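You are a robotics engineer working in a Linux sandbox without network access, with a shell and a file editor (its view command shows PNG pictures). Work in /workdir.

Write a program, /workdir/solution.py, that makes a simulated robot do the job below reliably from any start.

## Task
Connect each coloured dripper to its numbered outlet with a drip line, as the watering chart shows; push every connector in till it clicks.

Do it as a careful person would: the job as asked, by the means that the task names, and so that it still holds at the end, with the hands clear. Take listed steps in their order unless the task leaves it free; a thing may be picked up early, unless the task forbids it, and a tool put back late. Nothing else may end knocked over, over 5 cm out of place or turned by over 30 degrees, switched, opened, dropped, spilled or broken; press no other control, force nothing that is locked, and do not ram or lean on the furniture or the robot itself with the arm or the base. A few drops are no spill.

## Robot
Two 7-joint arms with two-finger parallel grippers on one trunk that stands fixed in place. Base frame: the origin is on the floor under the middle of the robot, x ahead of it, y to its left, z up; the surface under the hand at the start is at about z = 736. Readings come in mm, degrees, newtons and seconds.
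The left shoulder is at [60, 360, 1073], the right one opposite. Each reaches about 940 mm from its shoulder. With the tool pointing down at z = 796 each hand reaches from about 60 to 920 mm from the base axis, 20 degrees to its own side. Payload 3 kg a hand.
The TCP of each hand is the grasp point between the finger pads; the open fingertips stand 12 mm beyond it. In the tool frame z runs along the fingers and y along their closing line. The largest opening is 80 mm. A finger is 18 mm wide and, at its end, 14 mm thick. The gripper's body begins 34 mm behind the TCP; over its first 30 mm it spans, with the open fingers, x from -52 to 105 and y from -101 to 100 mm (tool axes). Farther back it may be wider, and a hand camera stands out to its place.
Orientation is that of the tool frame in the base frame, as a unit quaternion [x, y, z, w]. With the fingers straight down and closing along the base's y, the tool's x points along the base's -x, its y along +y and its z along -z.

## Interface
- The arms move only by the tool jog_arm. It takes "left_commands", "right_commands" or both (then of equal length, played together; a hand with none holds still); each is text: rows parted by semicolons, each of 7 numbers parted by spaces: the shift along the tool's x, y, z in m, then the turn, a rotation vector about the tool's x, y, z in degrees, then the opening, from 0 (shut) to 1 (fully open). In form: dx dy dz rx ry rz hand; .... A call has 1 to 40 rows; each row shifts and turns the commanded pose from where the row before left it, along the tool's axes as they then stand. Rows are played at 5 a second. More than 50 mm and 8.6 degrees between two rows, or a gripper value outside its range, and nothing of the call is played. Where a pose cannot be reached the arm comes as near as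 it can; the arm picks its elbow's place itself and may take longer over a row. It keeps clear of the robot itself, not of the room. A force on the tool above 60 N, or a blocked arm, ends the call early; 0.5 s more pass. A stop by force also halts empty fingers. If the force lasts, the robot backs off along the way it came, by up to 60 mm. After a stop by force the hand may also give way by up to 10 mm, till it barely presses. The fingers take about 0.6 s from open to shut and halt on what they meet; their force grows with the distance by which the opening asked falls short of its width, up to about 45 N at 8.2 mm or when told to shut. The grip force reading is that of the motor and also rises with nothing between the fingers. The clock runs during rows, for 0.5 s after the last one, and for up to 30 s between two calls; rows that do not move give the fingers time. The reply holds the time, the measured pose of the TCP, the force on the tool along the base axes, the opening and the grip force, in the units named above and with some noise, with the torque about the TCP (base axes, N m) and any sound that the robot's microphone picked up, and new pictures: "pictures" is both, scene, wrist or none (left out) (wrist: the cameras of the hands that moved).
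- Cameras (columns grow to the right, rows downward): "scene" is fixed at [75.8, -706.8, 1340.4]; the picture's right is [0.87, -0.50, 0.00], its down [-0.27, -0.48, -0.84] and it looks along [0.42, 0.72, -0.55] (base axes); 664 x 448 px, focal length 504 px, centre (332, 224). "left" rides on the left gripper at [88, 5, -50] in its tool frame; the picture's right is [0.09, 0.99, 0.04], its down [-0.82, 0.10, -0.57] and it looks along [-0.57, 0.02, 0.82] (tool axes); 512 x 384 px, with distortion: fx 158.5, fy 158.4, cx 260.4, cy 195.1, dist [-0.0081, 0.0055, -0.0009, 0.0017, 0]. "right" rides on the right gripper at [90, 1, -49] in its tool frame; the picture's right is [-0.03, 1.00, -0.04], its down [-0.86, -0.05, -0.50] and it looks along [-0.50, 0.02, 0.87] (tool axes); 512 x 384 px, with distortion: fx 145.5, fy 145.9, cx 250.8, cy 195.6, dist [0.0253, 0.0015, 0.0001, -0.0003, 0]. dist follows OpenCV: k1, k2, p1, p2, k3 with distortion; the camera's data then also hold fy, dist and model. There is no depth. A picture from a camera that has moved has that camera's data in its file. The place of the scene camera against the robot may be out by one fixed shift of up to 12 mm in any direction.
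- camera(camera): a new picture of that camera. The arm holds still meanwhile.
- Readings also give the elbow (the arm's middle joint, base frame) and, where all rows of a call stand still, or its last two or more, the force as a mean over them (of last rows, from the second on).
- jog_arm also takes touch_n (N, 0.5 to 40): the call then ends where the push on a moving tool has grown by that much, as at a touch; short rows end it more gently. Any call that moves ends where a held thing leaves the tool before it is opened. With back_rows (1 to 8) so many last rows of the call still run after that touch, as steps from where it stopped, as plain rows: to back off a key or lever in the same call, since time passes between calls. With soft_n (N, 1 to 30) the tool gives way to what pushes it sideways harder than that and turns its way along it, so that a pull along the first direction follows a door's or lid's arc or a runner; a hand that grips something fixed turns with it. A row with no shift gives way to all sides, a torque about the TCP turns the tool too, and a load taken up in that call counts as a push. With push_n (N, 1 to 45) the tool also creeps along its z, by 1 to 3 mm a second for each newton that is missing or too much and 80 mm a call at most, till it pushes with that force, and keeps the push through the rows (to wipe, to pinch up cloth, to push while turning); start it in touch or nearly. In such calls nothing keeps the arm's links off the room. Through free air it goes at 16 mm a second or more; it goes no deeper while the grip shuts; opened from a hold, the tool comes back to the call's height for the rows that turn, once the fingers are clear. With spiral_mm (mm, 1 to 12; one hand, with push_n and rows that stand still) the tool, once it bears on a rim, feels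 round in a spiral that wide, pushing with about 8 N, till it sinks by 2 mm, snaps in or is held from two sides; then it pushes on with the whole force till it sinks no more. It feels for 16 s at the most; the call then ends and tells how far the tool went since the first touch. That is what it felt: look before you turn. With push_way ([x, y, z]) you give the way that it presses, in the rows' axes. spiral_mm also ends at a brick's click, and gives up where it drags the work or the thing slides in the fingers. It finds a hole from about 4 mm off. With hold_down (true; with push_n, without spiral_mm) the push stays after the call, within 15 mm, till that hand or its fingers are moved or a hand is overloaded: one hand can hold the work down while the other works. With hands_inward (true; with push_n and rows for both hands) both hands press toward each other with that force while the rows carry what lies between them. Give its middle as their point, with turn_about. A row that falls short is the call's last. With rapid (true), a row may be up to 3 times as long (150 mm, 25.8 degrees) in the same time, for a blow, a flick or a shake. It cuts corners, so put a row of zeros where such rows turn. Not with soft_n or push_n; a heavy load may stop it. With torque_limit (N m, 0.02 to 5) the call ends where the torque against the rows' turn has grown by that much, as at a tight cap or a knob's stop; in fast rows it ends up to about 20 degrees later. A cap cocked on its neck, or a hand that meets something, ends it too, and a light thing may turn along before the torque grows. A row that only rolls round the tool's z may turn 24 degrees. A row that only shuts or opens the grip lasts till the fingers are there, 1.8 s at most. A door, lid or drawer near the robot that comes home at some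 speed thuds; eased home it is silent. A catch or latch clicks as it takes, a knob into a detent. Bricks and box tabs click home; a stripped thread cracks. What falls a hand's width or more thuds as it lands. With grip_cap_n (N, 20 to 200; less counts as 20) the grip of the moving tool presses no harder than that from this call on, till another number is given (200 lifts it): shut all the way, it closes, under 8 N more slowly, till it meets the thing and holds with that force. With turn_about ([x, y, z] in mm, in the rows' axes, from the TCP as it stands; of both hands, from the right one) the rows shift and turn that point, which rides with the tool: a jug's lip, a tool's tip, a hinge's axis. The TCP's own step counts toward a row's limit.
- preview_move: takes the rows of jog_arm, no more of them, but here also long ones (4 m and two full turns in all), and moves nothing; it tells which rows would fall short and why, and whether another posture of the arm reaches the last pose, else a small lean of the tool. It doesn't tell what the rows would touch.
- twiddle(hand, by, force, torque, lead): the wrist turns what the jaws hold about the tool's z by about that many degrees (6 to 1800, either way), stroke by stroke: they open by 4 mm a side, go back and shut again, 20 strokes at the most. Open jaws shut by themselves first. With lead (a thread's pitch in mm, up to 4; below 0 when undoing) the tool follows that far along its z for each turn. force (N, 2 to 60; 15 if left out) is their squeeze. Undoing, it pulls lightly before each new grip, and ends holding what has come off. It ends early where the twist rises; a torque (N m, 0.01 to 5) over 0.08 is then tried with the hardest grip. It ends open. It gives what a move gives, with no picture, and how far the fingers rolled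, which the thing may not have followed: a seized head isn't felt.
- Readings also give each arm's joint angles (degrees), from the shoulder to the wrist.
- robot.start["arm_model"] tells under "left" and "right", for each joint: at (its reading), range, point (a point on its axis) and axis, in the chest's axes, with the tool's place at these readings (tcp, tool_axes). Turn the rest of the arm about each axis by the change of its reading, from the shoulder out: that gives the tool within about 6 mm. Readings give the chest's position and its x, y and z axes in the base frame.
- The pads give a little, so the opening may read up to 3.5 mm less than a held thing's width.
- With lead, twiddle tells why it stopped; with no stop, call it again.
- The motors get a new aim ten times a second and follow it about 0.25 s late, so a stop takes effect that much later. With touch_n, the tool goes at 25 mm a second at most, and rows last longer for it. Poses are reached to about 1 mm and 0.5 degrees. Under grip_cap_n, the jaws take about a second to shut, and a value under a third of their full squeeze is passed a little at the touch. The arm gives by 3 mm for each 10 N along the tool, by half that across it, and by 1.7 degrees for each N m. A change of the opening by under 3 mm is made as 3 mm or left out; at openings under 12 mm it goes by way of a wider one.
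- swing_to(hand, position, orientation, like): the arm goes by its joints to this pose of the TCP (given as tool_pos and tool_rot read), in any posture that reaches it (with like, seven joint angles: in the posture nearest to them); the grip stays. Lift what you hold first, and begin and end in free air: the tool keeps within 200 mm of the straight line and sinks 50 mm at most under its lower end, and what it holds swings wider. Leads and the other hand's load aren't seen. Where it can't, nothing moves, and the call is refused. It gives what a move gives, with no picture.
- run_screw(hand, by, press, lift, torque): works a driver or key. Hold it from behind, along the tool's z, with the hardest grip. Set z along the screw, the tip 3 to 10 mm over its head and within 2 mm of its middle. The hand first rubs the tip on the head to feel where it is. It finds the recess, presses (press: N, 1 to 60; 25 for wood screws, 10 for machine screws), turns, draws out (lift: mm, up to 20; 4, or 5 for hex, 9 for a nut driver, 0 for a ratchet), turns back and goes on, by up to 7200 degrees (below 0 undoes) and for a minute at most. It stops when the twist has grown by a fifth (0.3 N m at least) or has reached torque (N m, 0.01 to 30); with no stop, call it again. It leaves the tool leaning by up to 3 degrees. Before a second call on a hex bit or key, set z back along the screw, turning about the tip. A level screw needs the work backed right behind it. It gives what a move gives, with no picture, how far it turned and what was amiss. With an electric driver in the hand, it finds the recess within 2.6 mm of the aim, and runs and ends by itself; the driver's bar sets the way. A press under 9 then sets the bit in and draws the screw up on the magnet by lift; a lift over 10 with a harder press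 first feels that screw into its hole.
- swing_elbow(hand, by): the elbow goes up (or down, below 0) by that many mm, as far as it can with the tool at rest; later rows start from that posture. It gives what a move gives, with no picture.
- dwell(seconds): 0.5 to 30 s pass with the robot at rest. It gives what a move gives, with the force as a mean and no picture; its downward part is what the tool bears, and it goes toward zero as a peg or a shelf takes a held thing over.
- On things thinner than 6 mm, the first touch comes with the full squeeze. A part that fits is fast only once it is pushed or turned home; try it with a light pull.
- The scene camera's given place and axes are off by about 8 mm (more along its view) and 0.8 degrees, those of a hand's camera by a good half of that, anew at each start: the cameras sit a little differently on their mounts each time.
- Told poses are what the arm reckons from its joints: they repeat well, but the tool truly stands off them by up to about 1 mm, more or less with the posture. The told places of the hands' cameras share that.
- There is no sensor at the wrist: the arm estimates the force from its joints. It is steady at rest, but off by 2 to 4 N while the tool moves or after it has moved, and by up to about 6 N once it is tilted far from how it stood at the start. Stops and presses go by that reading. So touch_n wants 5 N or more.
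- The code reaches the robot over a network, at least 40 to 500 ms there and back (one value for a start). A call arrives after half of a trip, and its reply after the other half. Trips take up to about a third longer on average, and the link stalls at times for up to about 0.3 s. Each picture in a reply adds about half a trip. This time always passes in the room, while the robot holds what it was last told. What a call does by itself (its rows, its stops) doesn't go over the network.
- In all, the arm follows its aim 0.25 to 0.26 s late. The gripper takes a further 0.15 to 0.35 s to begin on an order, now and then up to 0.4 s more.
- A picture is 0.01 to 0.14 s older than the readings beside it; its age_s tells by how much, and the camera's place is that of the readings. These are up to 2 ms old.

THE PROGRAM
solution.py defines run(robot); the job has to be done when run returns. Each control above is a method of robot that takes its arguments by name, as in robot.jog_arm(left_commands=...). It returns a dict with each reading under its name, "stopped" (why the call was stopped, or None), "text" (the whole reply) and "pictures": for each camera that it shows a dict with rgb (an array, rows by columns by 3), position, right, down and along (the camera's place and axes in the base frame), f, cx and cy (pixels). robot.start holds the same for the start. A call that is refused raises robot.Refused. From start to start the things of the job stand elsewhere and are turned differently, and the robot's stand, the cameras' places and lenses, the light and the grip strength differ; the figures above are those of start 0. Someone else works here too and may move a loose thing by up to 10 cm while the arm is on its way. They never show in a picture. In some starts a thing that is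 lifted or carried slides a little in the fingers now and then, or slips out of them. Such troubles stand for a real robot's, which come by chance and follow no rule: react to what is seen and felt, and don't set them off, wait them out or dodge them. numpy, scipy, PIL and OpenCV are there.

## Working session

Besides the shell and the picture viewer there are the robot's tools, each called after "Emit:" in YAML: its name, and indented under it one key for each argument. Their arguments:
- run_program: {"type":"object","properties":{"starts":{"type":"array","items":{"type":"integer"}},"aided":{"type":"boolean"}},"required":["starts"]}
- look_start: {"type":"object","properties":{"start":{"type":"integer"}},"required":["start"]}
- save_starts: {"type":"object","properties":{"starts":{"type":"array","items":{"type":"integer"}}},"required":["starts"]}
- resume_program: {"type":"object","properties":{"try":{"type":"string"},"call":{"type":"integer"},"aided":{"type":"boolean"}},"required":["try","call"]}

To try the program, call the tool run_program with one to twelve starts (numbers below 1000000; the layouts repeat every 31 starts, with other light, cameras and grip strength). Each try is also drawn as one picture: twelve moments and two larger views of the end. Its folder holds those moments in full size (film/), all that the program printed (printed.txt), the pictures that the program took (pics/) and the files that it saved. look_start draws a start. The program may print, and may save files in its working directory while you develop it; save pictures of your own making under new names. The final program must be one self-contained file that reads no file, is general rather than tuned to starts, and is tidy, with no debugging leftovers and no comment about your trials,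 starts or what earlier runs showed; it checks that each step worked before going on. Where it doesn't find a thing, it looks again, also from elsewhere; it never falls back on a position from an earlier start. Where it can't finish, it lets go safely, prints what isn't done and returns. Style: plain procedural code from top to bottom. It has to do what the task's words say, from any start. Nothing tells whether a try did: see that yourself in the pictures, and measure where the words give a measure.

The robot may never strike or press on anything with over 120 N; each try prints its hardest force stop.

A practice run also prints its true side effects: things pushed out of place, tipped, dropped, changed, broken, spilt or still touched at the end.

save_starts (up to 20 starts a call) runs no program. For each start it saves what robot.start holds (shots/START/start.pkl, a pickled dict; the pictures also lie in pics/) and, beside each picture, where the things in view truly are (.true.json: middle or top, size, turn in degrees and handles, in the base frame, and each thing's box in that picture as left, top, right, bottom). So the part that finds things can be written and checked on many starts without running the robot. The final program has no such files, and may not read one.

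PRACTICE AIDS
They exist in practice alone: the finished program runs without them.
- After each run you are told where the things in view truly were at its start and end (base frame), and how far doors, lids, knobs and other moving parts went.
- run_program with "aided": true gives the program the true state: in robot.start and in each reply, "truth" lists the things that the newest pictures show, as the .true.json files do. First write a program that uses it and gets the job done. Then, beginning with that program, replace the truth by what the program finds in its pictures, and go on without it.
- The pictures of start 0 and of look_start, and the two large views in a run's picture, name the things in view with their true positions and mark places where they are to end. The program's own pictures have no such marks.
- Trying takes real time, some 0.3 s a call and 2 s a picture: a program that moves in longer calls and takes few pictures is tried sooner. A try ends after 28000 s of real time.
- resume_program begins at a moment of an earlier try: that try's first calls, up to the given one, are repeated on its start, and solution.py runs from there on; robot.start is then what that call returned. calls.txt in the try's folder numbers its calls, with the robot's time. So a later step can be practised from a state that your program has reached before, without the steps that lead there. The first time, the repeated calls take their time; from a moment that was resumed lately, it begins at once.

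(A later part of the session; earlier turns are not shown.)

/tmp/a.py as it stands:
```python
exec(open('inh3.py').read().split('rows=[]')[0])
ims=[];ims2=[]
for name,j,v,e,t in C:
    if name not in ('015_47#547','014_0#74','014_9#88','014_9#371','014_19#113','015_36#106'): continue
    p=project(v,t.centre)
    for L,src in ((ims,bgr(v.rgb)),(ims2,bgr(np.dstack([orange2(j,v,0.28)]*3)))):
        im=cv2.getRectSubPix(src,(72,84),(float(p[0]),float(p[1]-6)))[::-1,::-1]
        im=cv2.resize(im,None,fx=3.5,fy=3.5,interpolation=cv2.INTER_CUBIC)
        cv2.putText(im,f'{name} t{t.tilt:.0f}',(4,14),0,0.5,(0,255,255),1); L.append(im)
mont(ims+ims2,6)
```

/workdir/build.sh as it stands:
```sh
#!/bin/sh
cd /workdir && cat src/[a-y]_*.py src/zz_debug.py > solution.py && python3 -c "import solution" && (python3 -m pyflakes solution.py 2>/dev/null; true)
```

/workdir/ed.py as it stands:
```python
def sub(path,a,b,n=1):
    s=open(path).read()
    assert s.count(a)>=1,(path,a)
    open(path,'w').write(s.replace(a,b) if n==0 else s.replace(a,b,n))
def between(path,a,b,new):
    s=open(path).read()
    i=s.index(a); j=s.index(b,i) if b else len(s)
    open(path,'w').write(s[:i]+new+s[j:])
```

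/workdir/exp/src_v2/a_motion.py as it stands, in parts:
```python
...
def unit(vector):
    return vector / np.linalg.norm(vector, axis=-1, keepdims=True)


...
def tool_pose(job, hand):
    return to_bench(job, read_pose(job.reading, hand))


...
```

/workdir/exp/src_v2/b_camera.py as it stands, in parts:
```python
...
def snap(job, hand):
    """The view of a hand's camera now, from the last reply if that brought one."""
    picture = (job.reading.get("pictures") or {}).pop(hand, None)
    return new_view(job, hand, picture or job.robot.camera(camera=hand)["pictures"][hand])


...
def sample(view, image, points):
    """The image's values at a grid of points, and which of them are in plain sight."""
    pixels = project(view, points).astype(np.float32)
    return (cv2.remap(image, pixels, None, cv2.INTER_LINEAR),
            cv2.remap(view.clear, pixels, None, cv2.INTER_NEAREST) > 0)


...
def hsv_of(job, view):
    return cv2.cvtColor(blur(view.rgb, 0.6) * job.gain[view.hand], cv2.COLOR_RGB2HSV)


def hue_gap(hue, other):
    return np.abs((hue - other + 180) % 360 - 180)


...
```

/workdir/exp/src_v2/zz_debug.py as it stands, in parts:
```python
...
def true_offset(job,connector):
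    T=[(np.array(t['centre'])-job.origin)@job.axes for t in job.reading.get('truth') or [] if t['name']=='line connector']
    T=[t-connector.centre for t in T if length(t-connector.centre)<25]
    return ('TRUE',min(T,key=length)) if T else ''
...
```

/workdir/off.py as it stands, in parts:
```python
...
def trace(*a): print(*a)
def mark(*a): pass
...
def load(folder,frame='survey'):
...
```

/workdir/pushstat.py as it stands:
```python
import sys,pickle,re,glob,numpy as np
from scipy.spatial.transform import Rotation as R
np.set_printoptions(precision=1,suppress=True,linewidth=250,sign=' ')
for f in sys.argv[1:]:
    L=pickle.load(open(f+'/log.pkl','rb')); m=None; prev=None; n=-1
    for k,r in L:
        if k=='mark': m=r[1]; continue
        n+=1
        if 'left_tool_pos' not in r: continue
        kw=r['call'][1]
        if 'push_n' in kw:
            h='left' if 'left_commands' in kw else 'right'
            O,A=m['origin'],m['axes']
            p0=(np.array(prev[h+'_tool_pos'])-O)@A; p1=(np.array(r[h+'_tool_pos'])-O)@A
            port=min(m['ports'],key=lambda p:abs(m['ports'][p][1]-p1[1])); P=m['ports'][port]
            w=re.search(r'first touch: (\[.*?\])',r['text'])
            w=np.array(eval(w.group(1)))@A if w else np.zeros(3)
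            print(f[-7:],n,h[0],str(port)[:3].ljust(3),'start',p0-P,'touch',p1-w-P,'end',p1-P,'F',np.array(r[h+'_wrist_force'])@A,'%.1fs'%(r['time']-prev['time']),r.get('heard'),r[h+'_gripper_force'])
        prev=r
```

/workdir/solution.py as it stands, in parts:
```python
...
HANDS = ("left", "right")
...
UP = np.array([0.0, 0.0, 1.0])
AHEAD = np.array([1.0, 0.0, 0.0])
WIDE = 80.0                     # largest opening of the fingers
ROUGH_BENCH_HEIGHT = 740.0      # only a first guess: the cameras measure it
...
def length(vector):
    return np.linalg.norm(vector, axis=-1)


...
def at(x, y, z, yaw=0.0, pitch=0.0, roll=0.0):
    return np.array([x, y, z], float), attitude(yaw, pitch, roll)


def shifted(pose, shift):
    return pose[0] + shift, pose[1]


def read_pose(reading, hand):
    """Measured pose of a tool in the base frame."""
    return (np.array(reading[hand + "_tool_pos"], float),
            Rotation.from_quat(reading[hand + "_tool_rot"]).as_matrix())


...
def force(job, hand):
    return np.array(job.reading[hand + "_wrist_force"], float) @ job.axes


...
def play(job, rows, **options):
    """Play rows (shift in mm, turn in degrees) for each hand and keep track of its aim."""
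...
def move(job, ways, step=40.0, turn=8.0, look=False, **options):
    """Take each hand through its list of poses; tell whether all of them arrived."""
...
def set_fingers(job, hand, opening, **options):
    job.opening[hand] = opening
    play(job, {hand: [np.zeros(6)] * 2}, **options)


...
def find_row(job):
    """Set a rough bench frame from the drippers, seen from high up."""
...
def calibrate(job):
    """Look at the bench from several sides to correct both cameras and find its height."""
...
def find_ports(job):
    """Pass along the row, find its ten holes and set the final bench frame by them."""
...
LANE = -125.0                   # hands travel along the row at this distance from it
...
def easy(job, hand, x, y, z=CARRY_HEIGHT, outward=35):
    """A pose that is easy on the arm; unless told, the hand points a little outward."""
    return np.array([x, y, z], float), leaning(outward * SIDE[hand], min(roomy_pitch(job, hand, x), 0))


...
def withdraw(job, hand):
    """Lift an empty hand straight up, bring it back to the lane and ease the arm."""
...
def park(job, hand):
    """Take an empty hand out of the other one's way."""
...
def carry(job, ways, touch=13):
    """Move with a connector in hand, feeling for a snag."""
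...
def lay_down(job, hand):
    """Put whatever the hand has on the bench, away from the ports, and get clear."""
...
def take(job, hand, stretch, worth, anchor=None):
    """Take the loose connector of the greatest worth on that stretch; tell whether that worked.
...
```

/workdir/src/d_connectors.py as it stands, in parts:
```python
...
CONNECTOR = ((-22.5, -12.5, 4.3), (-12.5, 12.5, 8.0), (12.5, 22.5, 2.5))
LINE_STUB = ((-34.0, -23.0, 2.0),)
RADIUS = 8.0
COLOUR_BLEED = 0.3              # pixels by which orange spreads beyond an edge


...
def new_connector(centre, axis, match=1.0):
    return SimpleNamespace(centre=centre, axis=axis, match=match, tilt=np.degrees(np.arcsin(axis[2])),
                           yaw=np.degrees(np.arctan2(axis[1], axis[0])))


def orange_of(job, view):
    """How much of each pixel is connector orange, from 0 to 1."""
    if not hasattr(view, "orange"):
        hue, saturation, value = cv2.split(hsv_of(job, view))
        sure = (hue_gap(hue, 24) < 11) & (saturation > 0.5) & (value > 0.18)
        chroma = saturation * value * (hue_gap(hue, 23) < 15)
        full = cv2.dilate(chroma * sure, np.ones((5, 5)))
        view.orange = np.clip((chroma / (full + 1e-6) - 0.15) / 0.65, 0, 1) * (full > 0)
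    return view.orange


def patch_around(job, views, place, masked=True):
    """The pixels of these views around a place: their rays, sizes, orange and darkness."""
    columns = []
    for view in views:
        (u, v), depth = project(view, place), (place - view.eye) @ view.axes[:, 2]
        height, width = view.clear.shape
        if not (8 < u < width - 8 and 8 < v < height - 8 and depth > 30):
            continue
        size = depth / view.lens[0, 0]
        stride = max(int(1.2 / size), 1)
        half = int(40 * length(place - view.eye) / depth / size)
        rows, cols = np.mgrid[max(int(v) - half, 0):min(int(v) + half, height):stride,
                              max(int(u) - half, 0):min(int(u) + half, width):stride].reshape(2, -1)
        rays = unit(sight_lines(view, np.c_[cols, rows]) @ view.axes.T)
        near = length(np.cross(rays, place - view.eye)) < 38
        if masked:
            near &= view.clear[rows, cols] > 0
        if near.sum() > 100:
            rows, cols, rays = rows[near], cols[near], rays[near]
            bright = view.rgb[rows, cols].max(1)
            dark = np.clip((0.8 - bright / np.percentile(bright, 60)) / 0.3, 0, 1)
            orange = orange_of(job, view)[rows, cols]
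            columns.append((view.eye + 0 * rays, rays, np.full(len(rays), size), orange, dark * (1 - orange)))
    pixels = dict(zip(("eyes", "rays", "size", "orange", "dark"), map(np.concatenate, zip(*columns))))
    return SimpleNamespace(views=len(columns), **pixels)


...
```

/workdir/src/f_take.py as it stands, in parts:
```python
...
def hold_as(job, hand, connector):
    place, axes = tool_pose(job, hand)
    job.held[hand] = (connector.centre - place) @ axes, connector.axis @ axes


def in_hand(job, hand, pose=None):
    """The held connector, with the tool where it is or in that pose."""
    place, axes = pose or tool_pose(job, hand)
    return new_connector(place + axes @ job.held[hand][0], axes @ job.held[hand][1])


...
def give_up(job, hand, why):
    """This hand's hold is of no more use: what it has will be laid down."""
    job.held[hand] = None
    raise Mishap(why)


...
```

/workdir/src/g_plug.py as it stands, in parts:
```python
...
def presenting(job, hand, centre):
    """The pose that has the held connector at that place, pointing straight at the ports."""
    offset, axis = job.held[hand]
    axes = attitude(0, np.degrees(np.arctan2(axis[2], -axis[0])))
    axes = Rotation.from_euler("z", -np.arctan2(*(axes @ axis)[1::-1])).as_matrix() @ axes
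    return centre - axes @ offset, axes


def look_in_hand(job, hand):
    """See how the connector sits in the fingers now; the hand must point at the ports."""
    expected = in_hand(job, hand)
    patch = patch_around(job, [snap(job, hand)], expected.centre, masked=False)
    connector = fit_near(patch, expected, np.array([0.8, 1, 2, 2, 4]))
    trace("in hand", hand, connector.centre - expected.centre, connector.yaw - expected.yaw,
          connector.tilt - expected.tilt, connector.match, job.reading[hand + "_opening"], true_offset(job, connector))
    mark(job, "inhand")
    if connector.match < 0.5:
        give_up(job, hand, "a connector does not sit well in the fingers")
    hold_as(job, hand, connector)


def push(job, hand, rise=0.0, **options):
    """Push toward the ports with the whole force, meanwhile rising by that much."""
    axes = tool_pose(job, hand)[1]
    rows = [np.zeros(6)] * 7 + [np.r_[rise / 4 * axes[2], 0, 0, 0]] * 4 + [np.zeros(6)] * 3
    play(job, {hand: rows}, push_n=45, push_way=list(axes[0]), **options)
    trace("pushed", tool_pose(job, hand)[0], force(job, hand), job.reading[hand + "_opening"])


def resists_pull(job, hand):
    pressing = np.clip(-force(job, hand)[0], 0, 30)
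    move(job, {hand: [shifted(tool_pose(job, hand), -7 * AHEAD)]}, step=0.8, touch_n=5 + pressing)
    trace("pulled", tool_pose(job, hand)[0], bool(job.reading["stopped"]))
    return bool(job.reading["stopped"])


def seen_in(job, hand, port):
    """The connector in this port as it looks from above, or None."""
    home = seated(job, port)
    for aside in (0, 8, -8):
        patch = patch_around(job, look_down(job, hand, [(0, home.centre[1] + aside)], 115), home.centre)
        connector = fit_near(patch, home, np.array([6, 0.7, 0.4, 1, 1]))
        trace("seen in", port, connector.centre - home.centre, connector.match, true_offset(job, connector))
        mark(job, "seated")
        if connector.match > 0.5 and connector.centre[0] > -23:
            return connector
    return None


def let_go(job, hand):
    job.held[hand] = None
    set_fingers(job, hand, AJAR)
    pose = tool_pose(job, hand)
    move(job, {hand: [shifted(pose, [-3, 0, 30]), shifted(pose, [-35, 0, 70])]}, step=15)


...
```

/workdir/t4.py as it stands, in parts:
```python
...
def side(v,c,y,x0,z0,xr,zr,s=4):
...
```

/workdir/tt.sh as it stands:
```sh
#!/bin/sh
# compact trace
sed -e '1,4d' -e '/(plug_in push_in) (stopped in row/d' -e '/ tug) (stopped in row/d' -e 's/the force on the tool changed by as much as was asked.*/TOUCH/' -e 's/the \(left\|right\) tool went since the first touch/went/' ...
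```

View /workdir/v/b.png

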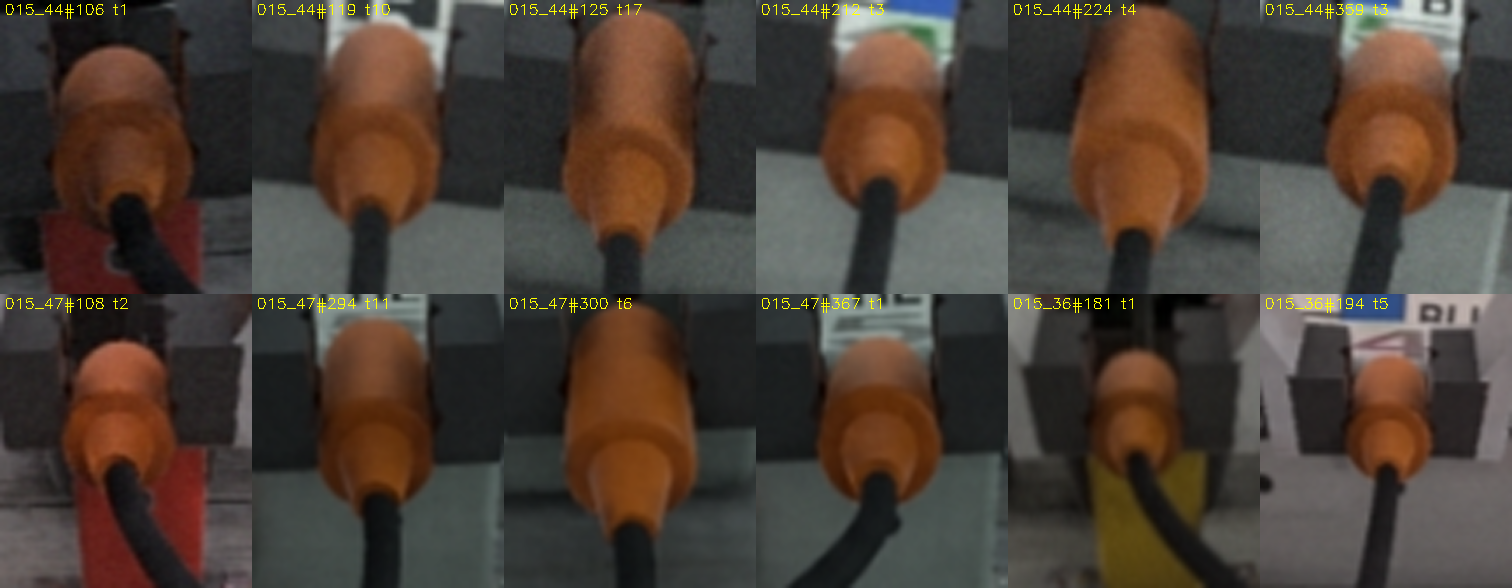

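```bash
cd /workdir && python3 - < /tmp/a.py
```

```text
(no output)
```

View /workdir/v/b.png

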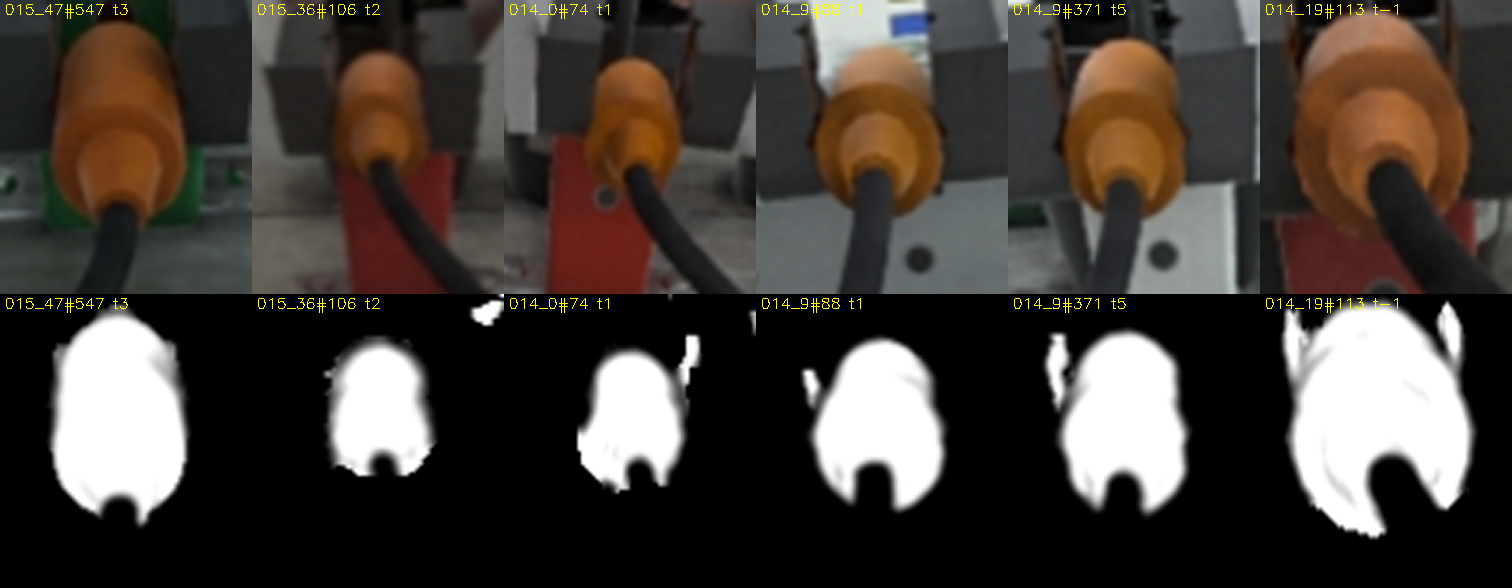

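```bash
cd /workdir && python3 - <<'E'
from ed import *
p='src/d_connectors.py'
between(p,'def orange_of','def patch_around','''def orange_share(job, view, least_saturation):
    """How much of each pixel is connector orange, from 0 to 1."""
    hue, saturation, value = cv2.split(hsv_of(job, view))
    sure = (hue_gap(hue, 24) < 11) & (saturation > least_saturation) & (value > 0.18)
    chroma = saturation * value * (hue_gap(hue, 23) < 15)
    full = cv2.dilate(chroma * sure, np.ones((5, 5)))
    return np.clip((chroma / (full + 1e-6) - 0.15) / 0.65, 0, 1) * (full > 0)


def orange_of(job, view):
    if not hasattr(view, "orange"):
        view.orange = orange_share(job, view, 0.5)
    return view.orange


''')
p='src/g_plug.py'
between(p,'def look_in_hand','def push','''def seen_in_hand(job, view, expected, across):
    """A held connector, by the top of its body's front and the place where its line enters."""
    def span(middle, way):
        steps = np.arange(-26, 26, 0.1)
        points = middle + steps[:, None, None] * way + np.arange(-1.2, 1.3, 0.6)[:, None] * np.cross(way, axis)
        runs, _ = ndimage.label(sample(view, orange, points)[0].min(1) > 0.5)
        return steps[runs == np.bincount(runs, runs > 0).argmax()][[0, -1]]

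    orange = orange_share(job, view, 0.28)
    centre, axis, up = expected.centre, expected.axis, np.cross(expected.axis, across)
    (tail, _, _), (back, front, _), _ = CONNECTOR
    front_rise = span(centre + front * axis, up)[1] - RADIUS - 0.3
    tail_rise = span(centre + tail * axis, up)[0] - LINE_RADIUS + 0.1
    slope = (front_rise - tail_rise) / (front - tail)
    centre, axis = centre + (front_rise - slope * front) * up, unit(axis + slope * up)
    width = np.ptp(span(centre + back * axis + 1.5 * up, across))
    return new_connector(centre, axis, 1 - abs(width - 2 * RADIUS) / RADIUS)


def look_in_hand(job, hand):
    """See how the connector sits in the fingers now; the hand must point at the ports."""
    expected = in_hand(job, hand)
    connector = seen_in_hand(job, snap(job, hand), expected, tool_pose(job, hand)[1][:, 1])
    trace("in hand", hand, connector.centre - expected.centre, connector.tilt - expected.tilt, connector.match, job.reading[hand + "_opening"], true_offset(job, connector))
    mark(job, "inhand")
    if connector.match < 0.7:
        give_up(job, hand, "a connector does not sit well in the fingers")
    hold_as(job, hand, connector)


''')
sub('src/d_connectors.py','RADIUS = 8.0\n','RADIUS = 8.0\nLINE_RADIUS = 2.5\n')
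sub('src/f_take.py','''    place, axes = tool_pose(job, hand)
    job.held[hand] = (connector.centre - place) @ axes, connector.axis @ axes
''','''    """Note where the connector lies in the tool's axes; the fingers bring it to their middle."""
    place, axes = tool_pose(job, hand)
    job.held[hand] = (connector.centre - place) @ axes * [1, 0, 1], unit(connector.axis @ axes * [1, 0, 1])
''')
E
cat > inh3.py <<'E'
from off import *
C=pickle.load(open('inhand.pkl','rb'))
rows=[]
for name,j,v,e,t in C:
    hold_as(j,v.hand,e)
    c=seen_in_hand(j,v,in_hand(j,v.hand),tool_pose(j,v.hand)[1][:,1])
    tip=lambda c:c.centre+22.5*c.axis
    d=tip(c)-tip(t)
    rows.append(np.r_[d,c.tilt-t.tilt,c.match])
    if abs(d[2])>1.3 or abs(c.tilt-t.tilt)>2.5 or c.match<0.85: print(name,v.hand[0],'tip',d,'tilt %.1f (%d) m %.2f'%(c.tilt-t.tilt,t.tilt,c.match))
r=np.array(rows); ok=np.abs(r[:,0])<4
print(r[ok].mean(0),r[ok].std(0))
E
python3 inh3.py
```

```text
015_44#106 l tip [ 0.5  0.3 -1.9] tilt 0.7 (1) m 0.96
015_44#125 r tip [-0.1  0.1 -1.9] tilt -2.1 (17) m 0.99
015_44#199 l tip [ 0.7 -0.  -1.8] tilt 0.3 (1) m 0.96
015_44#212 r tip [-0.7 -0.5 -0.4] tilt -0.7 (3) m 0.83
015_44#224 r tip [ 9.3 -0.2 -3.5] tilt 3.2 (4) m 0.82
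015_44#346 l tip [ 1.4 -0.  -1.8] tilt -0.1 (1) m 0.98
015_44#365 r tip [-0.3  0.  -1.6] tilt -2.1 (18) m 0.95
015_44#371 r tip [ 1.1  0.  -1.8] tilt -2.0 (20) m 0.99
015_44#501 r tip [-0.4 -0.4 -0.9] tilt -2.5 (5) m 0.89
015_44#507 r tip [ 0.4 -0.6 -1.5] tilt -3.0 (19) m 0.96
015_44#513 r tip [ 1.4 -0.5 -1.6] tilt -3.0 (19) m 0.99
015_44#559 r tip [ 7.1 -0.3 -1.5] tilt 3.7 (5) m 0.84
015_44#565 r tip [ 7.7 -0.1 -2.7] tilt 3.4 (2) m 0.84
015_44#616 r tip [ 1.3 -0.1 -1.9] tilt -3.1 (19) m 1.00
015_47#294 r tip [-1.5  0.  -0.4] tilt -1.9 (11) m 0.78
015_47#300 r tip [ 9.  -0.2 -3.5] tilt 3.1 (6) m 0.81
015_47#306 r tip [ 9.8 -0.1 -5.3] tilt 4.9 (7) m 0.76
015_47#547 r tip [ 7.4  0.6 -2. ] tilt 2.4 (3) m 0.86
015_47#553 r tip [ 7.8 -0.3 -1.8] tilt 3.9 (1) m 0.92
015_36#106 l tip [ 0.4 -0.   1.4] tilt 1.7 (2) m 0.99
015_39#111 r tip [-0.8 -0.2 -1.4] tilt -0.8 (5) m 0.86
014_9#371 r tip [-0.9  0.4 -1.2] tilt -0.9 (5) m 0.80
014_9#513 r tip [-1.1  0.4 -0.7] tilt -0.7 (7) m 0.81
014_19#201 r tip [-1.9 -0.8 -0.5] tilt -0.5 (5) m 0.84
014_19#275 r tip [-1.9 -0.7  0.5] tilt -0.3 (5) m 0.75
014_19#352 l tip [-0.4 -0.1  0.6] tilt 0.6 (1) m 0.83
014_20#74 l tip [-1.7 -0.4 -0.2] tilt -1.1 (3) m 0.80
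014_20#175 r tip [-1.  -0.6 -1.3] tilt -1.6 (6) m 0.84
[-0.4 -0.1 -0.4 -0.3  0.9] [0.9 0.5 0.7 1.  0.1]
```

```bash
cd /workdir && python3 pushstat.py runs/015_start47 runs/015_start36 | cut -c6-; ./tt.sh runs/015_start47 170 | awk -F'[# ]' '($2>=541 && $2<=560) || ($2>=294 && $2<=307)'; head -3 runs/015_start47/trace.txt | sed 's/  */ /g'
```

```text
47 111 l red start [-33.4  -0.8  10.8] touch [-24.6  -0.5  10. ] end [-10.6  -0.5  11.7] F [-3.1  0.4  1.6] 4.8s snap 31.3
47 124 r 2   start [-32.5   0.1   8.1] touch [-27.8   0.8   7.3] end [-11.2  -0.7   7.2] F [-1.3 -2.8  2.5] 4.6s snap 30.8
47 183 l yel start [-32.3  -0.8   8.8] touch [-23.4  -0.6   7.4] end [-10.5  -0.9   7.9] F [-5.1  0.5  1.3] 4.4s snap 31.3
47 196 r 4   start [-32.7   0.1   7.9] touch [-25.2   0.1   7. ] end [-11.1  -0.3   7.6] F [-3.4  0.6  2.5] 4.9s snap 31.1
47 284 l blu start [-33.1  -0.5   6.5] touch [-22.6  -0.4   5.7] end [-10.8  -0.8   6.2] F [-5.   0.4  2.4] 4.9s snap 30.9
47 297 r 5   start [-32.4  -0.1   8.2] touch [-26.7  -0.1   6.2] end [-9.9 -0.4  5.7] F [-4.4 -1.1  3.7] 5.0s None 30.9
47 303 r 5   start [-31.1   0.5  11.6] touch [-15.7   0.5  10.8] end [-9.4 -0.4  5.2] F [-4.4 -2.3  4.5] 8.2s None 30.8
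47 370 r 5   start [-32.8  -0.5   9.9] touch [-24.5  -0.7   8.7] end [-11.1  -0.5   9.4] F [-4.  -1.1  1.9] 4.9s snap 30.7
47 431 r 1   start [-32.6  -0.6   7.5] touch [-24.5  -0.7   6.4] end [-11.   -0.7   6.9] F [-5.7 -2.4  2.9] 4.4s snap 31.0
47 457 r whi start [-32.5  -0.6   7.8] touch [-24.8  -0.6   7.2] end [-10.9  -0.6   8.2] F [-3.5 -2.4  5.3] 4.8s snap 31.5
47 518 r 3   start [-33.   -0.7   8.7] touch [-22.6  -0.3   7.4] end [-11.   -0.4   8.1] F [-4.6 -2.3  1.1] 9.8s snap 30.6
47 544 r gre start [-33.3  -0.1   7.1] touch [-25.4  -0.8   6.8] end [-11.1  -0.8   7.4] F [-4.4 -1.1  3.1] 5.0s None 30.9
47 550 r gre start [-31.6  -0.5  11. ] touch [-17.8   0.2  10.1] end [-10.3  -0.4   7.5] F [-4.2 -1.5  3.1] 9.0s None 31.1
47 556 r gre start [-31.5  -0.3  11.3] touch [-17.1   0.1  10.2] end [-9.8 -0.6  8.8] F [-4.5 -0.5  1.2] 7.9s None 31.6
47 603 r gre start [-33.3  -0.2   7. ] touch [-24.   -0.5   5.7] end [-11.3  -0.5   6.3] F [-5.6 -0.1  5. ] 5.0s snap 31.3
36 109 l red start [-31.4   0.3   7.8] touch [-24.1   0.1   7.8] end [-11.2  -0.7   7.8] F [-7.6 -2.1  2.1] 9.2s snap 26.0
36 122 r 2   start [-32.7   0.6   7.8] touch [-27.3   0.9   8.1] end [-15.7   0.7   7.1] F [-1.4 -5.3  4.5] 6.4s snap 26.7
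36 184 l yel start [-33.8   0.5   8.1] touch [-25.6   0.1   7.5] end [-16.7  -0.1   8.4] F [-2.5 -1.1 -1.8] 7.7s snap 26.7
36 197 r 4   start [-32.8   0.1   7.2] touch [-25.4  -0.    6.5] end [-16.1   0.5   7.1] F [-5.1 -1.8  5.2] 4.5s snap 25.6
36 332 l blu start [-33.1   0.1   6.6] touch [-24.9   0.2   6.3] end [-15.7  -0.    7.1] F [-3.4 -2.5 -2.1] 5.2s snap 25.6
36 345 r 5   start [-33.6   0.7   8.4] touch [-27.6   1.2   7.8] end [-16.1   0.7   6.9] F [-1.6 -2.2  4.8] 5.5s snap 26.6
36 403 r 1   start [-32.9  -0.2   8.1] touch [-27.6   0.8   8.4] end [-15.8   0.2   7.6] F [-3.9 -3.1  4.9] 6.2s snap 26.3
36 442 r whi start [-33.   -0.1   7.2] touch [-26.6  -0.3   6.1] end [-16.4   0.1   6.7] F [-2.3 -1.   2.3] 4.8s snap 25.7
36 510 r 3   start [-33.5   0.2  10.3] touch [-26.    0.3   9.2] end [-12.5   0.5  10. ] F [-4.9 -1.   4.7] 9.3s snap 25.8
36 536 r gre start [-33.2   0.3   8.2] touch [-25.5  -0.1   6.5] end [-15.7   0.3   7.3] F [-3.2 -1.7  1.7] 5.2s snap 26.3
#294 t791.4 in hand right [-0. 0.6 0.9] 0.11 4.26 0.93 14.60 (TRUE [ 1.6 -0.2 -1.8])
#297 t800.4 .. (plug_in push) (went: [16.6, 2.7, -0.5] stopped in row 14 (right hand): it sank and bears again, or is held from two sides
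#297 t800.4 pushed [ -9.9 -80.4 45.6] [-4.4 -1.1 3.7] 15.00
#298 t803.2 pulled [-16.3 -80.4 45.1] False
#300 t804.7 in hand right [-0.7 -0. -3.7] 0.12 6.34 0.86 15.00 (TRUE [-9.2 0. 2.1])
#303 t816.9 .. (plug_in push) (went: [6.4, 0.3, -5.6] stopped in row 14 (right hand): it sank and bears again, or is held from two sides
#303 t816.9 pushed [ -9.4 -80.3 45.1] [-4.4 -2.3 4.5] 15.00
#304 t819.7 pulled [-15.7 -80. 44.4] False
#306 t821.2 in hand right [-0.6 0.3 -1.2] 0.20 6.24 0.86 15.00 (TRUE [-9.7 -0.5 4.6])
#306 t821.2 no room 0.00 -0.03 -12.85
#306 t821.2 MISHAP blue a connector has slid too far in the fingers
#541 t1454.9 in hand right [0.1 0.6 0.9] -0.54 -0.49 0.91 14.60 (TRUE [ 0.5 -0.2 -1.1])
#544 t1463.8 .. (plug_in push) (went: [14.1, 2.5, 0.6] stopped in row 14 (right hand): it sank and bears again, or is held from two sides
#544 t1463.8 pushed [ -11.1 -285.6 47.2] [-4.4 -1.1 3.1] 15.00
#545 t1466.5 pulled [ -17.5 -285.1 45.9] False
#547 t1468.0 in hand right [-0.5 0.3 -3. ] 0.53 6.91 0.87 15.00 (TRUE [-7.4 -0.8 2.5])
#550 t1481.1 .. (plug_in push) (went: [7.5, 0.7, -2.6] stopped in row 14 (right hand): it sank and bears again, or is held from two sides
#550 t1481.1 pushed [ -10.3 -285.3 47.3] [-4.2 -1.5 3.1] 14.60
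#551 t1483.8 pulled [ -16.9 -285.8 46.6] False
#553 t1485.3 in hand right [-0.3 -0.1 -0. ] -0.05 3.83 0.90 14.60 (TRUE [-7.7 0. 2.5])
#556 t1497.2 .. (plug_in push) (went: [7.3, 0.6, -1.4] stopped in row 14 (right hand): it sank and bears again, or is held from two sides
#556 t1497.2 pushed [ -9.8 -285.5 48.6] [-4.5 -0.5 1.2] 14.60
#557 t1500.0 pulled [ -17. -285.2 48.2] False
#558 t1501.5 MISHAP green the connector did not go into port green
#8 t19.0 mount left [ 0.4 0.7 -3.1 0.2 -0.2 0.3 -7.4] 3242 0.27
#8 t19.0 mount right [ 2.9 2.3 3.7 0.5 -0.1 -0.2 -7.4] 3248 0.29
#13 t34.7 ports [569.6 57.5 732.6] ([ -0. 385.8 39.7] [ -0. 285.8 39.7] [ -0. 185.7 39.9] [ 0. 80.4 40. ] [-0. 40.2 39.7] [ 0. 0. 39.8] [ -0. -39.9 39.9] [ -0. -80. 39.8] [ 0. -184.9 39.8] [ -0. -284.8 39.8])
```

```bash
cd /workdir && python3 - <<'E'
from ed import *
p='src/g_plug.py'
sub(p,' - RADIUS - 0.3',' - RADIUS - 0.1')
sub(p,' - RADIUS - 0.1',' - RADIUS')
sub(p,' - LINE_RADIUS + 0.1',' - LINE_RADIUS')
between(p,'    centre, axis = centre + (front_rise','def look_in_hand','''    return new_connector(centre + (front_rise - slope * front) * up, unit(axis + slope * up))


''')
sub(p,'''    if connector.match < 0.7:
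''','''    if length(connector.centre - expected.centre) > 7 or abs(connector.tilt - expected.tilt) > 25:
''')
between(p,'def resists_pull','def seen_in(','''def caught_in_hole(job, hand):
    """Tell whether the held connector's tip resists a light move to the side."""
    pose = shifted(tool_pose(job, hand), -0.5 * AHEAD)
    move(job, {hand: [pose]})
    move(job, {hand: [shifted(pose, [0, 5, 0])]}, step=0.7, touch_n=6)
    caught = bool(job.reading["stopped"])
    trace("caught", tool_pose(job, hand)[0] - pose[0], force(job, hand), caught)
    move(job, {hand: [pose]})
    return caught


''')
sub(p,'resists_pull(job, hand)','caught_in_hole(job, hand)')
E
cat > exp/press.py <<'E'

def press(job,hand,port,x,opening,dz,pitch,rise=0,**kw):
    c=job.clicks
    pose = at(x - 30, job.ports[port][1], job.ports[port][2] + dz, 0, pitch)
    job.opening[hand] = 20
    move(job, {hand: [shifted(pose, [-10, 0, 40])]}, step=10)
    if move(job, {hand: [pose]}, step=5, touch_n=7):
        set_fingers(job, hand, opening)
        o=job.reading[hand+'_opening']
        move(job, {hand: [shifted(pose, rise * UP)]})
        push(job, hand, **kw)
        trace('PRESS',opening,dz,pitch,rise,kw,'open',o,job.reading[hand+'_opening'],tool_pose(job,hand)[0]-job.ports[port],force(job,hand),'CLICK' if job.clicks>c else 'none')
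    let_go(job, hand)
    return job.clicks>c
def _run(robot):
    job = SimpleNamespace(
        robot=robot, reading=dict(robot.start, pictures={}), origin=ROUGH_BENCH_HEIGHT * UP, axes=np.eye(3),
        aim={h: read_pose(robot.start, h) for h in HANDS}, opening=dict.fromkeys(HANDS, WIDE),
        mount={h: np.zeros(6) for h in HANDS}, gain={}, held=dict.fromkeys(HANDS),
        last_seen=dict.fromkeys(HANDS), clicks=0, chart={}, plugged=set(), clicked=set())
    find_row(job); calibrate(job); find_ports(job); mark(job,'ready')
    for h in HANDS: park(job,h)
    hand='right'
    V=[(9,9,15),(9,7,15),(0,3,10,2)]
    for k,port in enumerate((1,3,5,'white','green')):
        job.failed_at=[]
        try:
            if not take(job,hand,(-400,20),lambda c: None if c.centre[1]>50 or c.axis[1]>0.3 else c.centre[1]*2): break
            hole=job.ports[port]
            carry(job, {hand: [easy(job,hand,LANE,hole[1],100),presenting(job, hand, hole + [-45, 0, 35])]})
            look_in_hand(job,hand)
            if k==0:
                ready = presenting(job, hand, hole + [-28, 0, 9])
                carry(job, {hand: [ready]}, touch=9)
                play(job, {hand: [np.zeros(6)]*8}, push_n=8, push_way=list(tool_pose(job, hand)[1][0]))
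                trace('RIM',caught_in_hole(job,hand))
                carry(job, {hand: [ready]}); look_in_hand(job,hand)
            ready = presenting(job, hand, hole + [-28, 0, 0.5])
            carry(job, {hand: [shifted(ready, [-4, 0, 18]), ready]}, touch=9)
            c=job.clicks
            play(job, {hand: [np.zeros(6)]*10}, push_n=(9,14)[k%2], spiral_mm=3, push_way=list(tool_pose(job, hand)[1][0]))
            trace('PART',port,in_hand(job,hand).centre-hole,job.clicks>c,caught_in_hole(job,hand))
            let_go(job,hand)
            for i in range(3):
                s=seen_in(job,hand,port)
                if not s or job.clicks>c: break
                press(job,hand,port,s.centre[0],*V[(k//2+i)%3])
            job.plugged.add(port)
            withdraw(job,hand)
        except Mishap as m:
            trace('mishap',m); lay_down(job,hand)
E
./build.sh && cat exp/press.py >> solution.py
```

```text
(no output)
```

Emit:
run_program:
  starts: [47,44,19,0]
  aided: true

```text
start 47: the program ran to its end; ended at 666 s after 291 calls; force stops 0; side effects: none; picture: runs/016_start47/film.png
truly, at the start (base frame, mm): drip line middle [364.0, 200.0, 735.0]; line connector middle [280.0, 453.0, 740.0], turned 16.0 degrees; line connector middle [361.0, -52.0, 740.0], turned 150.0 degrees; drip line middle [503.0, -56.0, 736.0]; line connector middle [494.0, 214.0, 740.0], turned 1.0 degrees; line connector middle [503.0, -325.0, 740.0], turned 177.0 degrees; drip line middle [431.0, 113.0, 735.0]; line connector middle [394.0, 380.0, 740.0], turned 1.0 degrees; line connector middle [436.0, -154.0, 740.0], turned 167.0 degrees; drip line middle [484.0, -6.0, 740.0]; line connector middle [522.0, 223.0, 742.0], turned -62.0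 degrees; line connector middle [547.0, -257.0, 741.0], turned -9.0 degrees; drip line middle [469.0, 179.0, 735.0]; line connector middle [417.0, 438.0, 740.0], turned 25.0 degrees; line connector middle [434.0, -84.0, 741.0], turned -179.0 degrees; potted aster middle [624.0, 357.0, 820.0], turned -72.0 degrees
truly, at the end (base frame, mm): drip line middle [332.0, 219.0, 742.0]; line connector middle [544.0, 134.0, 772.0], turned -92.0 degrees; drip line middle [489.0, -91.0, 745.0]; line connector middle [591.0, -127.0, 772.0], turned -78.0 degrees; drip line middle [405.0, 34.0, 739.0]; line connector middle [568.0, -24.0, 770.0], turned -107.0 degrees; drip line middle [487.0, -62.0, 743.0]; line connector middle [609.0, -225.0, 772.0], turned 100.0 degrees; drip line middle [410.0, 169.0, 745.0]; line connector middle [557.0, 55.0, 772.0], turned -77.0 degrees; potted aster middle [713.0, -207.0, 820.0], turned -93.0 degrees; potted aster middle [705.0, -101.0, 834.0], turned -63.0 degrees; potted aster middle [614.0, 460.0, 819.0], turned -141.0 degrees; potted aster middle [624.0, 357.0, 820.0], turned -72.0 degrees; potted aster middle [642.0, 246.0, 829.0], turned -124.0 degrees

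start 44: the program ran to its end; ended at 655 s after 292 calls; force stops 0; side effects: none; picture: runs/016_start44/film.png
truly, at the start (base frame, mm): drip line middle [356.0, 192.0, 738.0]; line connector middle [368.0, 462.0, 744.0], turned -3.0 degrees; line connector middle [331.0, -77.0, 744.0], turned 175.0 degrees; drip line middle [334.0, 47.0, 739.0]; line connector middle [337.0, 311.0, 744.0], turned 164.0 degrees; line connector middle [367.0, -220.0, 744.0], turned 2.0 degrees; drip line middle [394.0, 90.0, 738.0]; line connector middle [397.0, 351.0, 744.0], turned -12.0 degrees; line connector middle [498.0, -148.0, 744.0], turned -143.0 degrees; drip line middle [552.0, -79.0, 739.0]; line connector middle [501.0, 182.0, 744.0], turned 23.0 degrees; line connector middle [667.0, -305.0, 744.0], turned -117.0 degrees; drip line middle [485.0, 41.0, 738.0]; line connector middle [426.0, 305.0, 744.0], turned 13.0 degrees; line connector middle [539.0, -224.0, 744.0], turned -169.0 degrees; potted aster middle [623.0, 334.0, 824.0], turned -93.0 degrees
truly, at the end (base frame, mm): line connector middle [365.0, 435.0, 744.0], turned 0.0 degrees; drip line middle [389.0, 48.0, 744.0]; line connector middle [571.0, -45.0, 774.0], turned -115.0 degrees; drip line middle [397.0, 111.0, 746.0]; line connector middle [558.0, 34.0, 775.0], turned -96.0 degrees; drip line middle [479.0, -106.0, 745.0]; line connector middle [504.0, 140.0, 744.0], turned -1.0 degrees; line connector middle [610.0, -246.0, 776.0], turned -80.0 degrees; drip line middle [455.0, 10.0, 745.0]; line connector middle [593.0, -148.0, 775.0], turned -86.0 degrees; potted aster middle [731.0, -233.0, 823.0], turned -114.0 degrees; potted aster middle [697.0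, -117.0, 838.0], turned -106.0 degrees; potted aster middle [615.0, 442.0, 823.0], turned -47.0 degrees; potted aster middle [623.0, 334.0, 824.0], turned -93.0 degrees; potted aster middle [650.0, 238.0, 833.0], turned -48.0 degrees

start 19: the program ran to its end; ended at 752 s after 331 calls; force stops 0; side effects: none; picture: runs/016_start19/film.png
truly, at the start (base frame, mm): drip line middle [305.0, 144.0, 737.0]; line connector middle [278.0, 405.0, 742.0], turned -14.0 degrees; line connector middle [372.0, -116.0, 742.0], turned -171.0 degrees; drip line middle [388.0, 1.0, 737.0]; line connector middle [344.0, 268.0, 742.0], turned 10.0 degrees; line connector middle [426.0, -267.0, 742.0], turned -172.0 degrees; drip line middle [389.0, 219.0, 737.0]; line connector middle [304.0, 467.0, 742.0], turned 42.0 degrees; line connector middle [423.0, -47.0, 742.0], turned -170.0 degrees; drip line middle [434.0, 40.0, 737.0]; line connector middle [419.0, 309.0, 742.0], turned -172.0 degrees; line connector middle [432.0, -230.0, 742.0], turned 3.0 degrees; drip line middle [482.0, 128.0, 737.0]; line connector middle [479.0, 393.0, 742.0], turned 24.0 degrees; line connector middle [522.0, -132.0, 742.0], turned -152.0 degrees; potted aster middle [614.0, 395.0, 822.0], turned -73.0 degrees
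truly, at the end (base frame, mm): drip line middle [310.0, 218.0, 742.0]; line connector middle [269.0, 411.0, 742.0], turned -37.0 degrees; line connector middle [529.0, 169.0, 772.0], turned -115.0 degrees; drip line middle [407.0, 1.0, 742.0]; line connector middle [344.0, 240.0, 742.0], turned 10.0 degrees; line connector middle [580.0, -91.0, 772.0], turned -118.0 degrees; drip line middle [377.0, 115.0, 745.0]; line connector middle [367.0, 323.0, 743.0], turned -11.0 degrees; line connector middle [544.0, 91.0, 772.0], turned -115.0 degrees; drip line middle [459.0, -17.0, 744.0]; line connector middle [426.0, 242.0, 742.0], turned -3.0 degrees; line connector middle [603.0, -188.0, 775.0], turned -62.0 degrees; drip line middle [419.0, 68.0, 745.0]; line connector middle [479.0, 274.0, 743.0], turned -23.0 degrees; line connector middle [559.0, 12.0, 772.0], turned -124.0 degrees; potted aster middle [711.0, -171.0, 822.0], turned -15.0 degrees

start 0: the program ran to its end; ended at 702 s after 313 calls; force stops 0; side effects: none; picture: runs/016_start0/film.png
truly, at the start (base frame, mm): drip line middle [349.0, 41.0, 737.0]; line connector middle [338.0, 303.0, 744.0], turned -8.0 degrees; line connector middle [400.0, -221.0, 744.0], turned -178.0 degrees; drip line middle [430.0, -89.0, 738.0]; line connector middle [382.0, 171.0, 744.0], turned -1.0 degrees; line connector middle [405.0, -347.0, 744.0], turned 158.0 degrees; drip line middle [546.0, -66.0, 738.0]; line connector middle [569.0, 202.0, 744.0], turned -4.0 degrees; line connector middle [538.0, -336.0, 744.0], turned -178.0 degrees; drip line middle [493.0, -152.0, 740.0]; line connector middle [465.0, 110.0, 744.0], turned 21.0 degrees; line connector middle [480.0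, -418.0, 744.0], turned -170.0 degrees; drip line middle [526.0, 3.0, 742.0]; line connector middle [504.0, 253.0, 744.0], turned 30.0 degrees; line connector middle [499.0, -250.0, 744.0], turned -6.0 degrees; potted aster middle [710.0, 249.0, 824.0], turned -108.0 degrees
truly, at the end (base frame, mm): drip line middle [364.0, 38.0, 685.0]; line connector middle [273.0, 34.0, 472.0], turned 17.0 degrees; line connector middle [585.0, 44.0, 773.0], turned -130.0 degrees; drip line middle [402.0, 9.0, 744.0]; line connector middle [413.0, 208.0, 744.0], turned -33.0 degrees; line connector middle [586.0, -37.0, 774.0], turned -125.0 degrees; drip line middle [506.0, -128.0, 745.0]; line connector middle [557.0, 126.0, 744.0], turned -16.0 degrees; line connector middle [592.0, -322.0, 776.0], turned -90.0 degrees; drip line middle [459.0, -137.0, 745.0]; line connector middle [473.0, 93.0, 744.0], turned 2.0 degrees; line connector middle [586.0, -222.0, 773.0], turned -132.0 degrees; drip line middle [458.0, -34.0, 744.0]; line connector middle [530.0, 175.0, 744.0], turned -25.0 degrees; line connector middle [586.0, -117.0, 773.0], turned 126.0 degrees; potted aster middle [694.0, -320.0, 823.0], turned -44.0 degrees
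```

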